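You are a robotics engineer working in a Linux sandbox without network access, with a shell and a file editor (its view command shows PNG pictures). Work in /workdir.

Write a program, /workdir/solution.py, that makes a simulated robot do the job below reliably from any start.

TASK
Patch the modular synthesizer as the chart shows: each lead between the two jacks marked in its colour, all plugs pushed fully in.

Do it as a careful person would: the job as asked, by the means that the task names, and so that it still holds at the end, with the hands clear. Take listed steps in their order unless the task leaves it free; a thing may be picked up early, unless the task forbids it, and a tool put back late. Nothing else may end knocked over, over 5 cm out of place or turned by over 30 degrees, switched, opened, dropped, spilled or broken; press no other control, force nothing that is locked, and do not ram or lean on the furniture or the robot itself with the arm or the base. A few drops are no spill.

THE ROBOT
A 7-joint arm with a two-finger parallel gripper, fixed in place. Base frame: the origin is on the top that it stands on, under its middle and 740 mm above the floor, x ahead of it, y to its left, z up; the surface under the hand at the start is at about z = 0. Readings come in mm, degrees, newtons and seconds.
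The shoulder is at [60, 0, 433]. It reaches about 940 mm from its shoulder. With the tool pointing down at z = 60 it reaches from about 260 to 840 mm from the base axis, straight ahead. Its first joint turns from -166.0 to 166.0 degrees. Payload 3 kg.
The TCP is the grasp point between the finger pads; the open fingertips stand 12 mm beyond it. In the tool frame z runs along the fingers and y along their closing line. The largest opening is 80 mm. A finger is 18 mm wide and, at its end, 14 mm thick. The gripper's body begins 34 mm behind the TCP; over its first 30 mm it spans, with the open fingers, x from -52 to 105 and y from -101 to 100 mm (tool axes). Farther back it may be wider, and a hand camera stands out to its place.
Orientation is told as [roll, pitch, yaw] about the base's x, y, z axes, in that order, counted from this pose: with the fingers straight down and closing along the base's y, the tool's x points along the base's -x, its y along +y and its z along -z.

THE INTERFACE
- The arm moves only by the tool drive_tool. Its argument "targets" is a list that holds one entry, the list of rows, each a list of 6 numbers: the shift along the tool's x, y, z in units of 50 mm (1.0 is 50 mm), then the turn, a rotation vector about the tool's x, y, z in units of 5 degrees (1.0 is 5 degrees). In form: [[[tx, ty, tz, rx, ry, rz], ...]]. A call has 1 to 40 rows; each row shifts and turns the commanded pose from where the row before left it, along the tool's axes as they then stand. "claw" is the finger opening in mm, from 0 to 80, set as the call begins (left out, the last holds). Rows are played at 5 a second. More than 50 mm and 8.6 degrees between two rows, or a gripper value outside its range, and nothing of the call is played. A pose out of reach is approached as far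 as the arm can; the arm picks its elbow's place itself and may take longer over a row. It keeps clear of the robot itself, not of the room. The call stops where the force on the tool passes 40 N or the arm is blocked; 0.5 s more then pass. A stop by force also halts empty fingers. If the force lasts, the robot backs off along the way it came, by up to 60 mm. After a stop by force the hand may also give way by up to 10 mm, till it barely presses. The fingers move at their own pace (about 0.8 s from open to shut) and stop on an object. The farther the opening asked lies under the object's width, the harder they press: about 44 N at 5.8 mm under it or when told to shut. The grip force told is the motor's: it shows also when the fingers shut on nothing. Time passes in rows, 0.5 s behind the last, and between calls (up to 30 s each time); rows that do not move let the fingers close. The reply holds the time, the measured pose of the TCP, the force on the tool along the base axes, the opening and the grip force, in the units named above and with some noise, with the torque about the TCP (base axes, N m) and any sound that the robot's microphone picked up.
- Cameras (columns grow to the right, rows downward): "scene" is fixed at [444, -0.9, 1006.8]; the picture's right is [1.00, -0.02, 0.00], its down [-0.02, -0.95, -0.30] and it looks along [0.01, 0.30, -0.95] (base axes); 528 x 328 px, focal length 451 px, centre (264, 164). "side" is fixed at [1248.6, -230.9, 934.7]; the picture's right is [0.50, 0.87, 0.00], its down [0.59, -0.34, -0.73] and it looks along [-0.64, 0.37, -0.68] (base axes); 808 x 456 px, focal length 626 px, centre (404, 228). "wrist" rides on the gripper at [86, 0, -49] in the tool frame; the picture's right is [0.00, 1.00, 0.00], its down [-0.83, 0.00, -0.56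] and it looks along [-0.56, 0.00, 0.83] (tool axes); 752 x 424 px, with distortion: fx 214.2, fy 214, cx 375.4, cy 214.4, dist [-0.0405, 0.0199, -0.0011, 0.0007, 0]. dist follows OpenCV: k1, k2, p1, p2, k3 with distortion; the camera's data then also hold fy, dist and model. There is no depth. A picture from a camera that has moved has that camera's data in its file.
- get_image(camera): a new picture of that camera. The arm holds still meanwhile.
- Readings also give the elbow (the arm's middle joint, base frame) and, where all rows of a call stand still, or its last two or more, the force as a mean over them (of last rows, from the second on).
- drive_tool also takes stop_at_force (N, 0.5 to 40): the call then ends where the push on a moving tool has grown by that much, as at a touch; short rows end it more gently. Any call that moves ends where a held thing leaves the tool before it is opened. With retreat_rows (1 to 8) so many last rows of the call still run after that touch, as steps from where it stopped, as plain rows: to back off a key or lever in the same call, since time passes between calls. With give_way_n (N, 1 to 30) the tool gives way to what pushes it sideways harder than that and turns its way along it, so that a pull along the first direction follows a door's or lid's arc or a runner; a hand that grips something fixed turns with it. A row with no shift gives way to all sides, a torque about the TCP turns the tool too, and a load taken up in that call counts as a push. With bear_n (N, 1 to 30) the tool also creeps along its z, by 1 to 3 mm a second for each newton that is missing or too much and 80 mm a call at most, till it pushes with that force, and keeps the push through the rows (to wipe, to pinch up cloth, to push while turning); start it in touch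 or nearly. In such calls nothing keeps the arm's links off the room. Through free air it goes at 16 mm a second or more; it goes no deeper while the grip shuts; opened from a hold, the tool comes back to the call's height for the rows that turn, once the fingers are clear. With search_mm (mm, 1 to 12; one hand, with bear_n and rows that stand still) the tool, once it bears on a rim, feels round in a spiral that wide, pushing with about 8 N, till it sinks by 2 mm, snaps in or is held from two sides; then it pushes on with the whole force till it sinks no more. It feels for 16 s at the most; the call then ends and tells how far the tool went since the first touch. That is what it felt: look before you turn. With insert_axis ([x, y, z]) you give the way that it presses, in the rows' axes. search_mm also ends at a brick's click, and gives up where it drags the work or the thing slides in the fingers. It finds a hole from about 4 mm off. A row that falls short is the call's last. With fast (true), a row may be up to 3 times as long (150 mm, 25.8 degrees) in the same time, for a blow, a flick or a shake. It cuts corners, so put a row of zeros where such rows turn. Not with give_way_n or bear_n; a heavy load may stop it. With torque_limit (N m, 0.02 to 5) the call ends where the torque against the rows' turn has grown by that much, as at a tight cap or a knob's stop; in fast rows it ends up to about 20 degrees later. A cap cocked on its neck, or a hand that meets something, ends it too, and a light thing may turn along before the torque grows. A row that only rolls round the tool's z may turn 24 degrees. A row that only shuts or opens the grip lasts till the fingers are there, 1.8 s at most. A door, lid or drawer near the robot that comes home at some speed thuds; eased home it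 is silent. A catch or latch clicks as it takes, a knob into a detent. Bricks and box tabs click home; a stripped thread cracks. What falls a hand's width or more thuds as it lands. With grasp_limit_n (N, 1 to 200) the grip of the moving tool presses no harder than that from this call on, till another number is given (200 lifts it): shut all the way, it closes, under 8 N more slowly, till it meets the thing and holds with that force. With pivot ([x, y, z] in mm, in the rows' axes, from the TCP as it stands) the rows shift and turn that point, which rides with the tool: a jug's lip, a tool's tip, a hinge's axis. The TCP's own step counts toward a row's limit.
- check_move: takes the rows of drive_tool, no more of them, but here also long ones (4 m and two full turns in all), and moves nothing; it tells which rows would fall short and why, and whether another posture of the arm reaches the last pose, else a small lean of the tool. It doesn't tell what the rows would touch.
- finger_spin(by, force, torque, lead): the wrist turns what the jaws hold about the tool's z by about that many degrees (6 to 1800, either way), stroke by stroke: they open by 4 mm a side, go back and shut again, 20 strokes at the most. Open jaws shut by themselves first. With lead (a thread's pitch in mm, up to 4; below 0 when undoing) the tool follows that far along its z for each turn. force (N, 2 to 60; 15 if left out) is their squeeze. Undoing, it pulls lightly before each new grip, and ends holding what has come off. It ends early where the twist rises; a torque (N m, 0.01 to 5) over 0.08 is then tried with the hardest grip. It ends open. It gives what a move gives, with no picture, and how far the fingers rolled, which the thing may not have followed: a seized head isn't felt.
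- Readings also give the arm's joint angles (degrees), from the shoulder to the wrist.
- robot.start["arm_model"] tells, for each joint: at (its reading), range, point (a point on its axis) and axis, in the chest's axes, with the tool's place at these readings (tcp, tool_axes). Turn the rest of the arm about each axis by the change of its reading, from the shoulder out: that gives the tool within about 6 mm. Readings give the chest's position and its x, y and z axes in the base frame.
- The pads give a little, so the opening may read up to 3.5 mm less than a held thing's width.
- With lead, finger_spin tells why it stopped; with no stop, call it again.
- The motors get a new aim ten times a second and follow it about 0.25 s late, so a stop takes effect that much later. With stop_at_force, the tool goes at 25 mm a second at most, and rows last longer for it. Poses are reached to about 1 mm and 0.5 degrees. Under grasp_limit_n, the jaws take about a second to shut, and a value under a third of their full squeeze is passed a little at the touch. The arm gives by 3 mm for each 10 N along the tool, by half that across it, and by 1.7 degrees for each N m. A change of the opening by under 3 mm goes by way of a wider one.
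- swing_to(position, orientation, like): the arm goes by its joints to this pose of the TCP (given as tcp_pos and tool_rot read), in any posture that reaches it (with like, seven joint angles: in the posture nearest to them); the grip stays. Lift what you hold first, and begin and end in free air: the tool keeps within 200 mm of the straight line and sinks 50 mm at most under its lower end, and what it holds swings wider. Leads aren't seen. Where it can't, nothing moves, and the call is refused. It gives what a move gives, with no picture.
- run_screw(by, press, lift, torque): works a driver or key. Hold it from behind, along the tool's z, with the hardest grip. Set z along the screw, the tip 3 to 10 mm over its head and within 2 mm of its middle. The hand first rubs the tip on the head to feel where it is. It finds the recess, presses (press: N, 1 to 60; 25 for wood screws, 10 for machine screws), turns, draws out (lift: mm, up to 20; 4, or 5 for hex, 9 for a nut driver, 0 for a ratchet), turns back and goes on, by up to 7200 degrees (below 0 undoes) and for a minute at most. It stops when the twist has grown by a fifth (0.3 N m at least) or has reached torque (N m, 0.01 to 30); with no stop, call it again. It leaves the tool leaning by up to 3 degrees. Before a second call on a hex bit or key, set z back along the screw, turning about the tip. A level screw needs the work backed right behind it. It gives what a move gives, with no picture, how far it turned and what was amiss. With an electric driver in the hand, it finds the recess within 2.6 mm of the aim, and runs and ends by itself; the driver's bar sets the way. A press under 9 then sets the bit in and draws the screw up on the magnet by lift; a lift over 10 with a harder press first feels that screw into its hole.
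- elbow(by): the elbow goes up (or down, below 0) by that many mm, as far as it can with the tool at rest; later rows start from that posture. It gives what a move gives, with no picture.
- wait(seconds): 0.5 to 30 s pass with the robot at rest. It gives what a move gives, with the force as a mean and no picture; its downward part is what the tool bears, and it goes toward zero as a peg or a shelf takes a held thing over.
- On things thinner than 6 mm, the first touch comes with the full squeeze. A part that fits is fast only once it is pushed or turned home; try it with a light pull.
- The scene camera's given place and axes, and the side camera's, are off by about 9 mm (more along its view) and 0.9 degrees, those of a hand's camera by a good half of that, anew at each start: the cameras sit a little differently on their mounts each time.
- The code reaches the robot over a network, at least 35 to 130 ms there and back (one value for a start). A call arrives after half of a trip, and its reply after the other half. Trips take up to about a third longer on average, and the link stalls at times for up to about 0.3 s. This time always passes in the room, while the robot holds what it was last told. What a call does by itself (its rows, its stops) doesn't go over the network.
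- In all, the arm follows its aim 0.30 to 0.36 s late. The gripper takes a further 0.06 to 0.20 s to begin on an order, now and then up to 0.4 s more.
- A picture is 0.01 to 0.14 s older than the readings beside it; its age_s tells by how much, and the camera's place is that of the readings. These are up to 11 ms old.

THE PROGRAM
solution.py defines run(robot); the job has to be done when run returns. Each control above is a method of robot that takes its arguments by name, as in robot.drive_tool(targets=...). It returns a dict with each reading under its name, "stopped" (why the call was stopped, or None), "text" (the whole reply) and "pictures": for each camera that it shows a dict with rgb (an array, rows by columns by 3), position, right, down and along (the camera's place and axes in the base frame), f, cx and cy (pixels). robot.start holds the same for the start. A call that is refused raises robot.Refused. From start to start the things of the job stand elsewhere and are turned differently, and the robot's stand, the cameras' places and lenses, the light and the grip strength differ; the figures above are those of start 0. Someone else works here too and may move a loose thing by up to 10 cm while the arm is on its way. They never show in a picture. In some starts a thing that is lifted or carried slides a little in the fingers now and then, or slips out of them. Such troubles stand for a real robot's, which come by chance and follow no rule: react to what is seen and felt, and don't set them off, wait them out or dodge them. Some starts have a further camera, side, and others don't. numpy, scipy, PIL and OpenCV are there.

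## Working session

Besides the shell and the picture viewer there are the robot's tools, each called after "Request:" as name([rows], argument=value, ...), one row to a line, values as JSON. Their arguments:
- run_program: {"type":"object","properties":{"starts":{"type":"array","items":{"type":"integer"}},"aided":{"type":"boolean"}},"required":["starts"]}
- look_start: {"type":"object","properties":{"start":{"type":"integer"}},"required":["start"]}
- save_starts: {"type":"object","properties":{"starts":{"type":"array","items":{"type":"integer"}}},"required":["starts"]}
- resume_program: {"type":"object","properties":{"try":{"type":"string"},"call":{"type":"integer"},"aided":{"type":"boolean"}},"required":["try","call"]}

Start 0 reads:
clock: 0.0
tcp_pos: [413.4, -32.5, 356.1]
tool_rot: [0.0, 0.0, 0.0]
wrist_force: [0.0, 0.1, -0.4]
wrist_torque: [0.03, -0.03, 0.01]
grip_width: 80.2
finger_force: 0.0
joint angles: [-4.9, -28.5, -0.4, 159.1, -0.2, 49.5, -5.0]
elbow: [-19.1, 4.1, 748.5]
chest position: [0.1, 0.0, 433.1]
chest axes: [[1.0, -0.0004, 0.0], [0.0004, 1.0, 0.0], [0.0, 0.0, 1.0]]
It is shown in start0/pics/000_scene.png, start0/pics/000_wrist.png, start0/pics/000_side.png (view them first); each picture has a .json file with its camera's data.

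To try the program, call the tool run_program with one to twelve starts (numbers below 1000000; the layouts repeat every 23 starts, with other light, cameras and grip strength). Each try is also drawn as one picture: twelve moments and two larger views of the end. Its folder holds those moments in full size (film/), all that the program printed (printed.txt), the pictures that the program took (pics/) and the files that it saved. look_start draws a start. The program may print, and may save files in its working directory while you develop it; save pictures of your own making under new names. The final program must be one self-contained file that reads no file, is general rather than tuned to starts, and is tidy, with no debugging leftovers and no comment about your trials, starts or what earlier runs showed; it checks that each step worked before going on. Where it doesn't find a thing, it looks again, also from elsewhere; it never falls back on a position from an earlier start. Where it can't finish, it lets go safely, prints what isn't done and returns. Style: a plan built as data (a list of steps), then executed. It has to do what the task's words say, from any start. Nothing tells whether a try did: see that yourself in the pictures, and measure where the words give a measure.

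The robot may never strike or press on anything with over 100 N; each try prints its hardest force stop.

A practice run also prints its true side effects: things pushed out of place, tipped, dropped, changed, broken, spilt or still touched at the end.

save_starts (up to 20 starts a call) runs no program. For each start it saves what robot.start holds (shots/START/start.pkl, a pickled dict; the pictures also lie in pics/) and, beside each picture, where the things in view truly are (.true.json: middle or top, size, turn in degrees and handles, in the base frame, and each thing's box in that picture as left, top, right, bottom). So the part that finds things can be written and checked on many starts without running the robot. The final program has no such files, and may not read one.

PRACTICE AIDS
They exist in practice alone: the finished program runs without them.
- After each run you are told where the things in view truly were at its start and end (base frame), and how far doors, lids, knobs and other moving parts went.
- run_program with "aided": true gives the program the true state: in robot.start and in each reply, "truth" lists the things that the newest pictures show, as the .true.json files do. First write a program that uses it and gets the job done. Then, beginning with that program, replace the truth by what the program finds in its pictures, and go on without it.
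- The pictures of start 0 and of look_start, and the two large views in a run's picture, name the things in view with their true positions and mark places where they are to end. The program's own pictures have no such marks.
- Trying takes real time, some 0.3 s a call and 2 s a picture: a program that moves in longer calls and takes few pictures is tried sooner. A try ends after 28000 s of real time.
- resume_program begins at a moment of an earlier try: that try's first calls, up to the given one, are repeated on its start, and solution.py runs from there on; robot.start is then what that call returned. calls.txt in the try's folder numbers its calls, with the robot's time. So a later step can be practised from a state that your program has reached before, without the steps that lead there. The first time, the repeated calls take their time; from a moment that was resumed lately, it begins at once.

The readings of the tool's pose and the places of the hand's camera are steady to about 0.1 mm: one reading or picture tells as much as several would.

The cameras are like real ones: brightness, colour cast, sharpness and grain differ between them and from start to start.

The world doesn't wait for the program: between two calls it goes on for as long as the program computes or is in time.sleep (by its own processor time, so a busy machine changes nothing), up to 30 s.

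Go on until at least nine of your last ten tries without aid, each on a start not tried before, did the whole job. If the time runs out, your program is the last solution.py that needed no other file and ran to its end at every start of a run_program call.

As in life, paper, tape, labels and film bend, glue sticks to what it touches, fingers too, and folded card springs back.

```bash
cd /workdir; ls -laR . | head -50; cat start0/pics/*.json; nproc; python3 -c "import cv2, scipy, numpy; print(cv2.__version__, scipy.__version__, numpy.__version__)"
```

```text
.:
total 16
drwxr-xr-x  4 agent agent 4096 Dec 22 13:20 .
drwxr-xr-x 22 root  root  4096 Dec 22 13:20 ..
drwxr-xr-x  2 agent agent 4096 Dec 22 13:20 pics
drwxr-xr-x  3 agent agent 4096 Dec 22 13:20 start0

./pics:
total 8
drwxr-xr-x 2 agent agent 4096 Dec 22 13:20 .
drwxr-xr-x 4 agent agent 4096 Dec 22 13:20 ..

./start0:
total 12
drwxr-xr-x 3 agent agent 4096 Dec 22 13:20 .
drwxr-xr-x 4 agent agent 4096 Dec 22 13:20 ..
drwxr-xr-x 2 agent agent 4096 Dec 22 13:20 pics

./start0/pics:
total 1256
drwxr-xr-x 2 agent agent   4096 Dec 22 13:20 .
drwxr-xr-x 3 agent agent   4096 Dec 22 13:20 ..
-rw-r--r-- 1 agent agent    194 Jan  1  1970 000_scene.json
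-rw-r--r-- 1 agent agent 250989 Jan  1  1970 000_scene.png
-rw-r--r-- 1 agent agent    196 Jan  1  1970 000_side.json
-rw-r--r-- 1 agent agent 612414 Jan  1  1970 000_side.png
-rw-r--r-- 1 agent agent    270 Jan  1  1970 000_wrist.json
-rw-r--r-- 1 agent agent 396058 Jan  1  1970 000_wrist.png
{"position": [444.0, -0.9, 1006.8], "right": [0.9998, -0.0182, 0.0], "down": [-0.0173, -0.9531, -0.3021], "along": [0.0055, 0.302, -0.9533], "f": 450.6, "cx": 264.0, "cy": 164.0, "age_s": 0.024}{"position": [1248.6, -230.9, 934.7], "right": [0.5005, 0.8657, 0.0], "down": [0.5876, -0.3397, -0.7344], "along": [-0.6358, 0.3676, -0.6788], "f": 626.4, "cx": 404.0, "cy": 228.0, "age_s": 0.046}{"position": [327.2, -32.8, 405.6], "right": [0.0025, 1.0, 0.0002], "down": [0.827, -0.0021, 0.5621], "along": [0.5621, -0.0012, -0.827], "f": 214.2, "cx": 375.4, "cy": 214.4, "fy": 214.0, "dist": [-0.0405, 0.0199, -0.0011, 0.0007, 0], "model": "radial", "age_s": 0.043}2
4.12.0 1.16.1 2.3.5
```

View /workdir/start0/pics/000_scene.png

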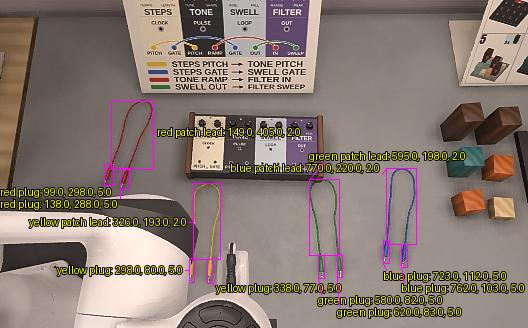

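View /workdir/start0/pics/000_wrist.png

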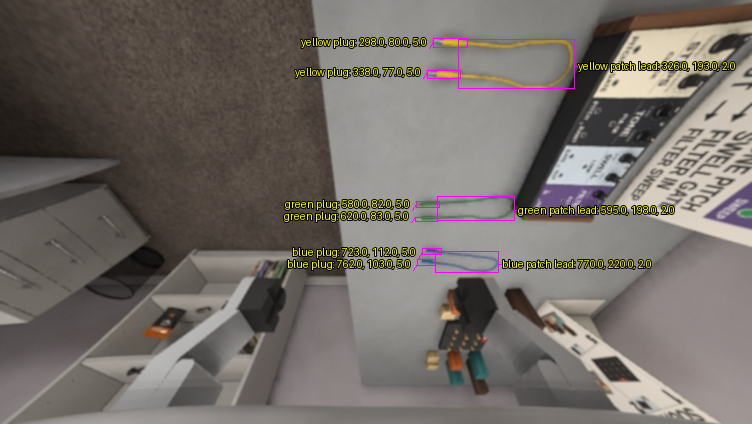

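View /workdir/start0/pics/000_side.png

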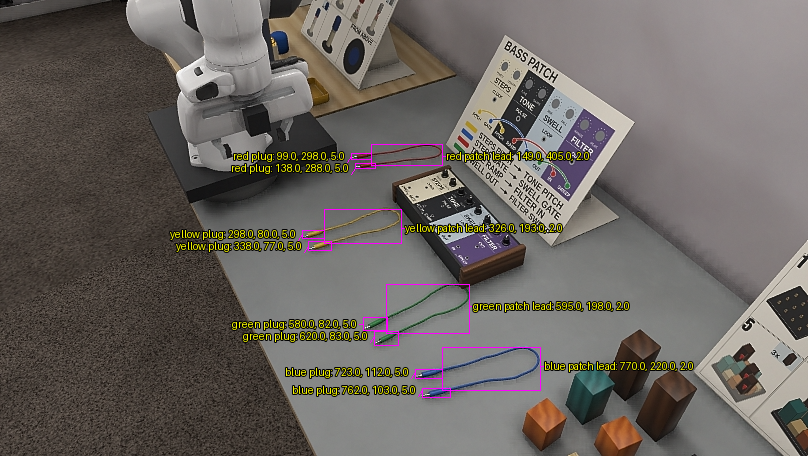

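Request:
save_starts(starts=[0,1,2,3,4,5,6,7,8,9,10,11])

```text
shots/0: start.pkl, pics/000_scene.true.json, pics/000_wrist.true.json, pics/000_side.true.json
shots/1: start.pkl, pics/000_scene.true.json, pics/000_wrist.true.json, pics/000_side.true.json
shots/2: start.pkl, pics/000_scene.true.json, pics/000_wrist.true.json, pics/000_side.true.json
shots/3: start.pkl, pics/000_scene.true.json, pics/000_wrist.true.json, pics/000_side.true.json
shots/4: start.pkl, pics/000_scene.true.json, pics/000_wrist.true.json, pics/000_side.true.json
shots/5: start.pkl, pics/000_scene.true.json, pics/000_wrist.true.json, pics/000_side.true.json
shots/6: start.pkl, pics/000_scene.true.json, pics/000_wrist.true.json, pics/000_side.true.json
shots/7: start.pkl, pics/000_scene.true.json, pics/000_wrist.true.json, pics/000_side.true.json
shots/8: start.pkl, pics/000_scene.true.json, pics/000_wrist.true.json, pics/000_side.true.json
shots/9: start.pkl, pics/000_scene.true.json, pics/000_wrist.true.json, pics/000_side.true.json
shots/10: start.pkl, pics/000_scene.true.json, pics/000_wrist.true.json, pics/000_side.true.json
shots/11: start.pkl, pics/000_scene.true.json, pics/000_wrist.true.json, pics/000_side.true.json
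```

```bash
cd /workdir; ls -R shots/0 shots/1; cat shots/0/pics/000_scene.true.json; echo; cat shots/0/pics/000_side.true.json; echo; python3 -c "
import pickle
d=pickle.load(open('shots/0/start.pkl','rb'))
for k,v in d.items():
    if k!='pictures': print(k, v)
    else:
        for c,p in v.items(): print(c, {a:(b if a!='rgb' else b.shape) for a,b in p.items()})
"
```

```text
shots/0:
pics
start.pkl

shots/0/pics:
000_scene.json
000_scene.png
000_scene.true.json
000_side.json
000_side.png
000_side.true.json
000_wrist.json
000_wrist.png
000_wrist.true.json

shots/1:
pics
start.pkl

shots/1/pics:
000_scene.json
000_scene.png
000_scene.true.json
000_side.json
000_side.png
000_side.true.json
000_wrist.json
000_wrist.png
000_wrist.true.json
{"time_s": 0.0, "things": [{"name": "yellow patch lead", "centre": [326.0, 193.0, 2.0], "corners": [[300.0, 103.0, 5.0], [340.0, 100.0, 5.0], [349.0, 265.0, 2.0], [307.0, 262.0, 2.0]], "top_z": 5.0, "box": [193, 183, 220, 259]}, {"name": "yellow plug", "centre": [298.0, 80.0, 5.0], "size": [10.0, 10.0, 50.0], "yaw": 176.0, "tilt": 90, "foot_top_z": [0.0, 10.0], "box": [189, 258, 194, 282]}, {"name": "yellow plug", "centre": [338.0, 77.0, 5.0], "size": [10.0, 10.0, 50.0], "yaw": 176.0, "tilt": 90, "foot_top_z": [0.0, 10.0], "box": [207, 259, 212, 283]}, {"name": "blue patch lead", "centre": [770.0, 220.0, 2.0], "corners": [[768.0, 125.0, 5.0], [802.0, 290.0, 2.0], [768.0, 298.0, 2.0], [729.0, 134.0, 5.0]], "top_z": 5.0, "box": [386, 168, 416, 244]}, {"name": "blue plug", "centre": [723.0, 112.0, 5.0], "size": [10.0, 10.0, 50.0], "yaw": 167.0, "tilt": 90, "foot_top_z": [0.0, 10.0], "box": [383, 240, 389, 263]}, {"name": "blue plug", "centre": [762.0, 103.0, 5.0], "size": [10.0, 10.0, 50.0], "yaw": 167.0, "tilt": 90, "foot_top_z": [0.0,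 10.0], "box": [401, 244, 407, 267]}, {"name": "red patch lead", "centre": [149.0, 405.0, 2.0], "corners": [[144.0, 310.0, 5.0], [188.0, 472.0, 2.0], [154.0, 481.0, 2.0], [105.0, 320.0, 5.0]], "top_z": 5.0, "box": [111, 101, 153, 169]}, {"name": "red plug", "centre": [99.0, 298.0, 5.0], "size": [10.0, 10.0, 50.0], "yaw": 165.0, "tilt": 90, "foot_top_z": [0.0, 10.0], "box": [104, 164, 113, 185]}, {"name": "red plug", "centre": [138.0, 288.0, 5.0], "size": [10.0, 10.0, 50.0], "yaw": 165.0, "tilt": 90, "foot_top_z": [0.0, 10.0], "box": [120, 168, 129, 189]}, {"name": "green patch lead", "centre": [595.0, 198.0, 2.0], "corners": [[579.0, 105.0, 5.0], [619.0, 106.0, 5.0], [611.0, 273.0, 2.0], [571.0, 268.0, 2.0]], "top_z": 5.0, "box": [309, 179, 339, 255]}, {"name": "green plug", "centre": [580.0, 82.0, 5.0], "size": [10.0, 10.0, 50.0], "yaw": -178.0, "tilt": 90, "foot_top_z": [0.0, 10.0], "box": [318, 255, 324, 278]}, {"name": "green plug", "centre": [620.0, 83.0, 5.0], "size": [10.0, 10.0, 50.0], "yaw": -178.0, "tilt": 90, "foot_top_z": [0.0, 10.0], "box": [337, 254, 342, 277]}]}
{"time_s": 0.0, "things": [{"name": "yellow patch lead", "centre": [326.0, 193.0, 2.0], "corners": [[300.0, 103.0, 5.0], [340.0, 100.0, 5.0], [349.0, 265.0, 2.0], [307.0, 262.0, 2.0]], "top_z": 5.0, "box": [324, 209, 401, 243]}, {"name": "yellow plug", "centre": [298.0, 80.0, 5.0], "size": [10.0, 10.0, 50.0], "yaw": 176.0, "tilt": 90, "foot_top_z": [0.0, 10.0], "box": [302, 230, 324, 238]}, {"name": "yellow plug", "centre": [338.0, 77.0, 5.0], "size": [10.0, 10.0, 50.0], "yaw": 176.0, "tilt": 90, "foot_top_z": [0.0, 10.0], "box": [308, 241, 331, 250]}, {"name": "blue patch lead", "centre": [770.0, 220.0, 2.0], "corners": [[768.0, 125.0, 5.0], [802.0, 290.0, 2.0], [768.0, 298.0, 2.0], [729.0, 134.0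, 5.0]], "top_z": 5.0, "box": [442, 347, 540, 390]}, {"name": "blue plug", "centre": [723.0, 112.0, 5.0], "size": [10.0, 10.0, 50.0], "yaw": 167.0, "tilt": 90, "foot_top_z": [0.0, 10.0], "box": [415, 369, 442, 378]}, {"name": "blue plug", "centre": [762.0, 103.0, 5.0], "size": [10.0, 10.0, 50.0], "yaw": 167.0, "tilt": 90, "foot_top_z": [0.0, 10.0], "box": [422, 388, 450, 397]}, {"name": "red patch lead", "centre": [149.0, 405.0, 2.0], "corners": [[144.0, 310.0, 5.0], [188.0, 472.0, 2.0], [154.0, 481.0, 2.0], [105.0, 320.0, 5.0]], "top_z": 5.0, "box": [371, 144, 442, 165]}, {"name": "red plug", "centre": [99.0, 298.0, 5.0], "size": [10.0, 10.0, 50.0], "yaw": 165.0, "tilt": 90, "foot_top_z": [0.0, 10.0], "box": [351, 153, 371, 159]}, {"name": "red plug", "centre": [138.0, 288.0, 5.0], "size": [10.0, 10.0, 50.0], "yaw": 165.0, "tilt": 90, "foot_top_z": [0.0, 10.0], "box": [355, 163, 375, 168]}, {"name": "green patch lead", "centre": [595.0, 198.0, 2.0], "corners": [[579.0, 105.0, 5.0], [619.0, 106.0, 5.0], [611.0, 273.0, 2.0], [571.0, 268.0, 2.0]], "top_z": 5.0, "box": [386, 284, 469, 333]}, {"name": "green plug", "centre": [580.0, 82.0, 5.0], "size": [10.0, 10.0, 50.0], "yaw": -178.0, "tilt": 90, "foot_top_z": [0.0, 10.0], "box": [363, 317, 387, 330]}, {"name": "green plug", "centre": [620.0, 83.0, 5.0], "size": [10.0, 10.0, 50.0], "yaw": -178.0, "tilt": 90, "foot_top_z": [0.0, 10.0], "box": [374, 331, 398, 345]}]}
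stopped None
text clock: 0.0
tcp_pos: [413.4, -32.5, 356.1]
tool_rot: [0.0, 0.0, 0.0]
wrist_force: [0.0, 0.1, -0.4]
wrist_torque: [0.03, -0.03, 0.01]
grip_width: 80.2
finger_force: 0.0
joint angles: [-4.9, -28.5, -0.4, 159.1, -0.2, 49.5, -5.0]
elbow: [-19.1, 4.1, 748.5]
chest position: [0.1, 0.0, 433.1]
chest axes: [[1.0, -0.0004, 0.0], [0.0004, 1.0, 0.0], [0.0, 0.0, 1.0]]
clock 0.0
tcp_pos [413.4, -32.5, 356.1]
tool_rot [0.0, 0.0, 0.0]
wrist_force [0.0, 0.1, -0.4]
wrist_torque [0.03, -0.03, 0.01]
grip_width 80.2
finger_force 0.0
joint angles [-4.9, -28.5, -0.4, 159.1, -0.2, 49.5, -5.0]
elbow [-19.1, 4.1, 748.5]
chest position [0.1, 0.0, 433.1]
chest axes [[1.0, -0.0004, 0.0], [0.0004, 1.0, 0.0], [0.0, 0.0, 1.0]]
scene {'position': array([ 4.4400e+02, -9.0000e-01,  1.0068e+03]), 'right': array([ 0.9998, -0.0182,  0.    ]), 'down': array([-0.0173, -0.9531, -0.3021]), 'along': array([ 0.0055,  0.302 , -0.9533]), 'f': 450.6, 'cx': 264.0, 'cy': 164.0, 'age_s': 0.024, 'rgb': (328, 528, 3)}
wrist {'position': array([327.2, -32.8, 405.6]), 'right': array([2.5e-03, 1.0e+00, 2.0e-04]), 'down': array([ 0.827 , -0.0021,  0.5621]), 'along': array([ 0.5621, -0.0012, -0.827 ]), 'f': 214.2, 'cx': 375.4, 'cy': 214.4, 'fy': 214.0, 'dist': array([-0.0405,  0.0199, -0.0011,  0.0007,  0.    ]), 'model': 'radial', 'age_s': 0.043, 'rgb': (424, 752, 3)}
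side {'position': array([1248.6, -230.9,  934.7]), 'right': array([0.5005, 0.8657, 0.    ]), 'down': array([ 0.5876, -0.3397, -0.7344]), 'along': array([-0.6358,  0.3676, -0.6788]), 'f': 626.4, 'cx': 404.0, 'cy': 228.0, 'age_s': 0.046, 'rgb': (456, 808, 3)}
arm_model {'at': [-4.87, -28.55, -0.38, 159.09, -0.24, 49.47, -5.02], 'range': [[-164.0, 164.0], [-99.0, 99.0], [-164.0, 164.0], [6.0, 174.0], [-164.0, 164.0], [-33.0, 179.0], [-209.0, 119.0]], 'point': [[60.0, 0.0, 0.0], [60.0, 0.0, 0.0], [-90.5, 12.8, 277.6], [-18.3, 6.1, 317.0], [325.8, -24.6, 130.1], [325.8, -24.6, 130.1], [413.4, -32.4, 23.1]], 'axis': [[0.0, 0.0, 1.0], [0.0848, 0.9964, 0.0], [-0.4762, 0.0405, 0.8784], [0.0907, 0.9959, 0.0032], [0.757, -0.0668, -0.65], [0.088, 0.9961, 0.0], [-0.0001, 0.0, -1.0]], 'slides': [False, False, False, False, False, False, False], 'tcp': [413.4, -32.4, -76.9], 'tool_axes': [[-1.0, 0.0004, 0.0001], [0.0004, 1.0, 0.0], [-0.0001, 0.0, -1.0]]}
```

Request:
save_starts(starts=[12,13,14,15,16,17,18,19,20,21,22])

```text
shots/12: start.pkl, pics/000_scene.true.json, pics/000_wrist.true.json, pics/000_side.true.json
shots/13: start.pkl, pics/000_scene.true.json, pics/000_wrist.true.json, pics/000_side.true.json
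shots/14: start.pkl, pics/000_scene.true.json, pics/000_wrist.true.json, pics/000_side.true.json
shots/15: start.pkl, pics/000_scene.true.json, pics/000_wrist.true.json, pics/000_side.true.json
shots/16: start.pkl, pics/000_scene.true.json, pics/000_wrist.true.json, pics/000_side.true.json
shots/17: start.pkl, pics/000_scene.true.json, pics/000_wrist.true.json, pics/000_side.true.json
shots/18: start.pkl, pics/000_scene.true.json, pics/000_wrist.true.json, pics/000_side.true.json
shots/19: start.pkl, pics/000_scene.true.json, pics/000_wrist.true.json, pics/000_side.true.json
shots/20: start.pkl, pics/000_scene.true.json, pics/000_wrist.true.json, pics/000_side.true.json
shots/21: start.pkl, pics/000_scene.true.json, pics/000_wrist.true.json, pics/000_side.true.json
shots/22: start.pkl, pics/000_scene.true.json, pics/000_wrist.true.json, pics/000_side.true.json
```

```bash
cd /workdir; mkdir -p v; python3 -c "
import pickle, numpy as np, cv2
ims=[]
for s in range(23):
    d=pickle.load(open(f'shots/{s}/start.pkl','rb'))
    P=d['pictures']
    print(s, d['tcp_pos'], d['tool_rot'], d['chest position'], {c:(p['rgb'].shape[:2], p['f']) for c,p in P.items()}, P['scene']['position'], P['scene']['along'])
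    im=P['scene']['rgb']; im=cv2.resize(im,(640,400),interpolation=cv2.INTER_CUBIC).copy()
    cv2.putText(im,str(s),(5,25),0,1,(255,255,0),2)
    ims.append(im)
ims.append(ims[0]*0)
for k in range(4):
    a=ims[k*6:k*6+6]
    m=np.vstack([np.hstack(a[i*3:i*3+3]) for i in range(2)])
    cv2.imwrite(f'v/scene{k}.png',m[:,:,::-1])
"
```

```text
0 [413.4, -32.5, 356.1] [0.0, 0.0, 0.0] [0.1, 0.0, 433.1] {'scene': ((328, 528), 450.6), 'wrist': ((424, 752), 214.2), 'side': ((456, 808), 626.4)} [ 4.4400e+02 -9.0000e-01  1.0068e+03] [ 0.0055  0.302  -0.9533]
1 [485.2, 4.1, 268.0] [0.0, 0.0, 0.0] [-0.1, -0.1, 433.1] {'scene': ((328, 528), 450.6), 'wrist': ((424, 752), 214.2), 'side': ((456, 808), 563.4)} [ 364.6  293.  1040.5] [-0.0166 -0.0341 -0.9993]
2 [209.7, 467.1, 347.3] [0.0, 0.0, 0.0] [0.1, 0.0, 432.9] {'scene': ((328, 528), 410.0), 'wrist': ((424, 752), 214.2), 'side': ((456, 808), 626.4)} [ 969.3 -360.3  372. ] [-0.6037  0.7376 -0.3025]
3 [393.4, -217.3, 281.1] [0.0, 0.0, 0.0] [0.1, -0.1, 433.0] {'scene': ((328, 528), 438.0), 'wrist': ((424, 752), 214.2), 'side': ((456, 808), 555.9)} [ -13.8 -408.6  988.9] [ 0.2519  0.0715 -0.9651]
4 [469.7, 121.6, 348.2] [0.0, 0.0, 0.0] [0.0, -0.0, 433.1] {'scene': ((328, 528), 450.6), 'wrist': ((424, 752), 214.2), 'side': ((456, 808), 626.4)} [ 468.9  384.3 1022.2] [-0.0413 -0.1831 -0.9822]
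5 [363.8, 381.0, 304.8] [0.0, 0.0, 0.0] [0.0, -0.1, 432.9] {'scene': ((328, 528), 450.6), 'wrist': ((424, 752), 214.2), 'side': ((456, 808), 526.6)} [ 504.9   17.1 1002.3] [-0.0712  0.2382 -0.9686]
6 [366.8, 323.9, 350.6] [0.0, 0.0, -0.1] [0.1, -0.0, 433.1] {'scene': ((328, 528), 424.1), 'wrist': ((424, 752), 214.2), 'side': ((456, 808), 626.4)} [1133.8 -177.6  363.5] [-0.7976  0.5326 -0.2833]
7 [452.4, -191.5, 349.3] [0.0, 0.0, 0.0] [0.1, 0.1, 433.0] {'scene': ((328, 528), 422.8), 'wrist': ((424, 752), 214.2), 'side': ((456, 808), 626.4)} [ 302.9 -857.4  435.6] [ 0.1314  0.8983 -0.4193]
8 [231.5, 419.7, 296.1] [0.0, 0.0, 0.0] [0.1, -0.1, 433.0] {'scene': ((328, 528), 389.1), 'wrist': ((424, 752), 214.2), 'side': ((456, 808), 626.4)} [1142.3 -164.2  416.3] [-0.7841  0.4992 -0.3687]
9 [349.9, 336.1, 269.4] [0.0, 0.0, 0.0] [-0.2, -0.1, 433.0] {'scene': ((328, 528), 421.6), 'wrist': ((424, 752), 214.2), 'side': ((456, 808), 626.4)} [1164.3 -102.   315.5] [-0.8596  0.4567 -0.2293]
10 [511.0, 52.4, 274.0] [0.0, 0.0, 0.0] [-0.1, -0.0, 433.0] {'scene': ((328, 528), 450.6), 'wrist': ((424, 752), 214.2), 'side': ((456, 808), 543.5)} [ 394.8  398.7 1002.9] [ 0.0082 -0.1488 -0.9888]
11 [519.9, -46.2, 312.8] [0.0, 0.0, 0.0] [-0.0, -0.1, 432.9] {'scene': ((328, 528), 412.6), 'wrist': ((424, 752), 214.2), 'side': ((456, 808), 626.4)} [1025.9 -349.   361.5] [-0.6556  0.6977 -0.2888]
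12 [478.4, -80.0, 264.6] [0.0, 0.0, 0.0] [-0.1, 0.2, 433.0] {'scene': ((328, 528), 418.8), 'wrist': ((424, 752), 214.2), 'side': ((456, 808), 626.4)} [1160.8 -189.2  436. ] [-0.8015  0.4735 -0.3652]
13 [478.2, 218.2, 283.1] [0.0, 0.0, 0.0] [0.1, 0.1, 432.9] {'scene': ((328, 528), 408.5), 'wrist': ((424, 752), 214.2), 'side': ((456, 808), 626.4)} [ 671.7 -916.4  320.5] [-0.1854  0.952  -0.2434]
14 [463.7, 141.9, 293.0] [0.0, 0.0, 0.0] [-0.0, 0.1, 432.9] {'scene': ((328, 528), 433.6), 'wrist': ((424, 752), 214.2), 'side': ((456, 808), 530.9)} [1135.2  -70.8  333.9] [-0.8594  0.4497 -0.2434]
15 [483.1, -44.0, 306.2] [0.0, 0.0, 0.0] [0.0, -0.1, 433.1] {'scene': ((328, 528), 427.8), 'wrist': ((424, 752), 214.2), 'side': ((456, 808), 565.7)} [1054.6 -332.1  310.9] [-0.6897  0.6883 -0.2247]
16 [385.3, -303.7, 332.3] [0.0, 0.0, 0.0] [-0.1, -0.1, 433.0] {'scene': ((328, 528), 417.3), 'wrist': ((424, 752), 214.2), 'side': ((456, 808), 626.4)} [-243.8 -968.4  317.8] [ 0.5734  0.7846 -0.2359]
17 [258.4, 356.9, 266.8] [0.0, 0.0, -0.1] [0.1, 0.1, 433.1] {'scene': ((328, 528), 415.7), 'wrist': ((424, 752), 214.2), 'side': ((456, 808), 626.4)} [1097.7  127.4  370. ] [-0.9297  0.2193 -0.2959]
18 [215.1, -333.3, 340.2] [0.0, 0.0, 0.0] [0.0, -0.0, 433.1] {'scene': ((328, 528), 415.5), 'wrist': ((424, 752), 214.2), 'side': ((456, 808), 560.6)} [-336.5 -926.6  365.3] [ 0.6394  0.6921 -0.335 ]
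19 [492.8, 70.5, 365.4] [0.0, 0.0, 0.0] [-0.0, -0.1, 433.1] {'scene': ((328, 528), 395.5), 'wrist': ((424, 752), 214.2), 'side': ((456, 808), 592.9)} [1087.9 -221.7  459.5] [-0.7087  0.5719 -0.4131]
20 [460.9, 151.6, 294.6] [0.0, 0.0, 0.0] [-0.1, 0.1, 433.1] {'scene': ((328, 528), 450.6), 'wrist': ((424, 752), 214.2), 'side': ((456, 808), 626.4)} [ 533.6 -797.3  468.6] [-0.0698  0.9228 -0.3789]
21 [456.7, 283.3, 324.3] [0.0, 0.0, 0.0] [-0.2, 0.0, 433.1] {'scene': ((328, 528), 407.9), 'wrist': ((424, 752), 214.2), 'side': ((456, 808), 598.9)} [1037.8 -229.8  491.5] [-0.669   0.5712 -0.4755]
22 [375.6, -233.9, 285.3] [0.0, 0.0, 0.0] [0.1, -0.1, 433.0] {'scene': ((328, 528), 428.9), 'wrist': ((424, 752), 214.2), 'side': ((456, 808), 626.4)} [ 718.  -869.5  475. ] [-0.2527  0.8774 -0.4077]
```

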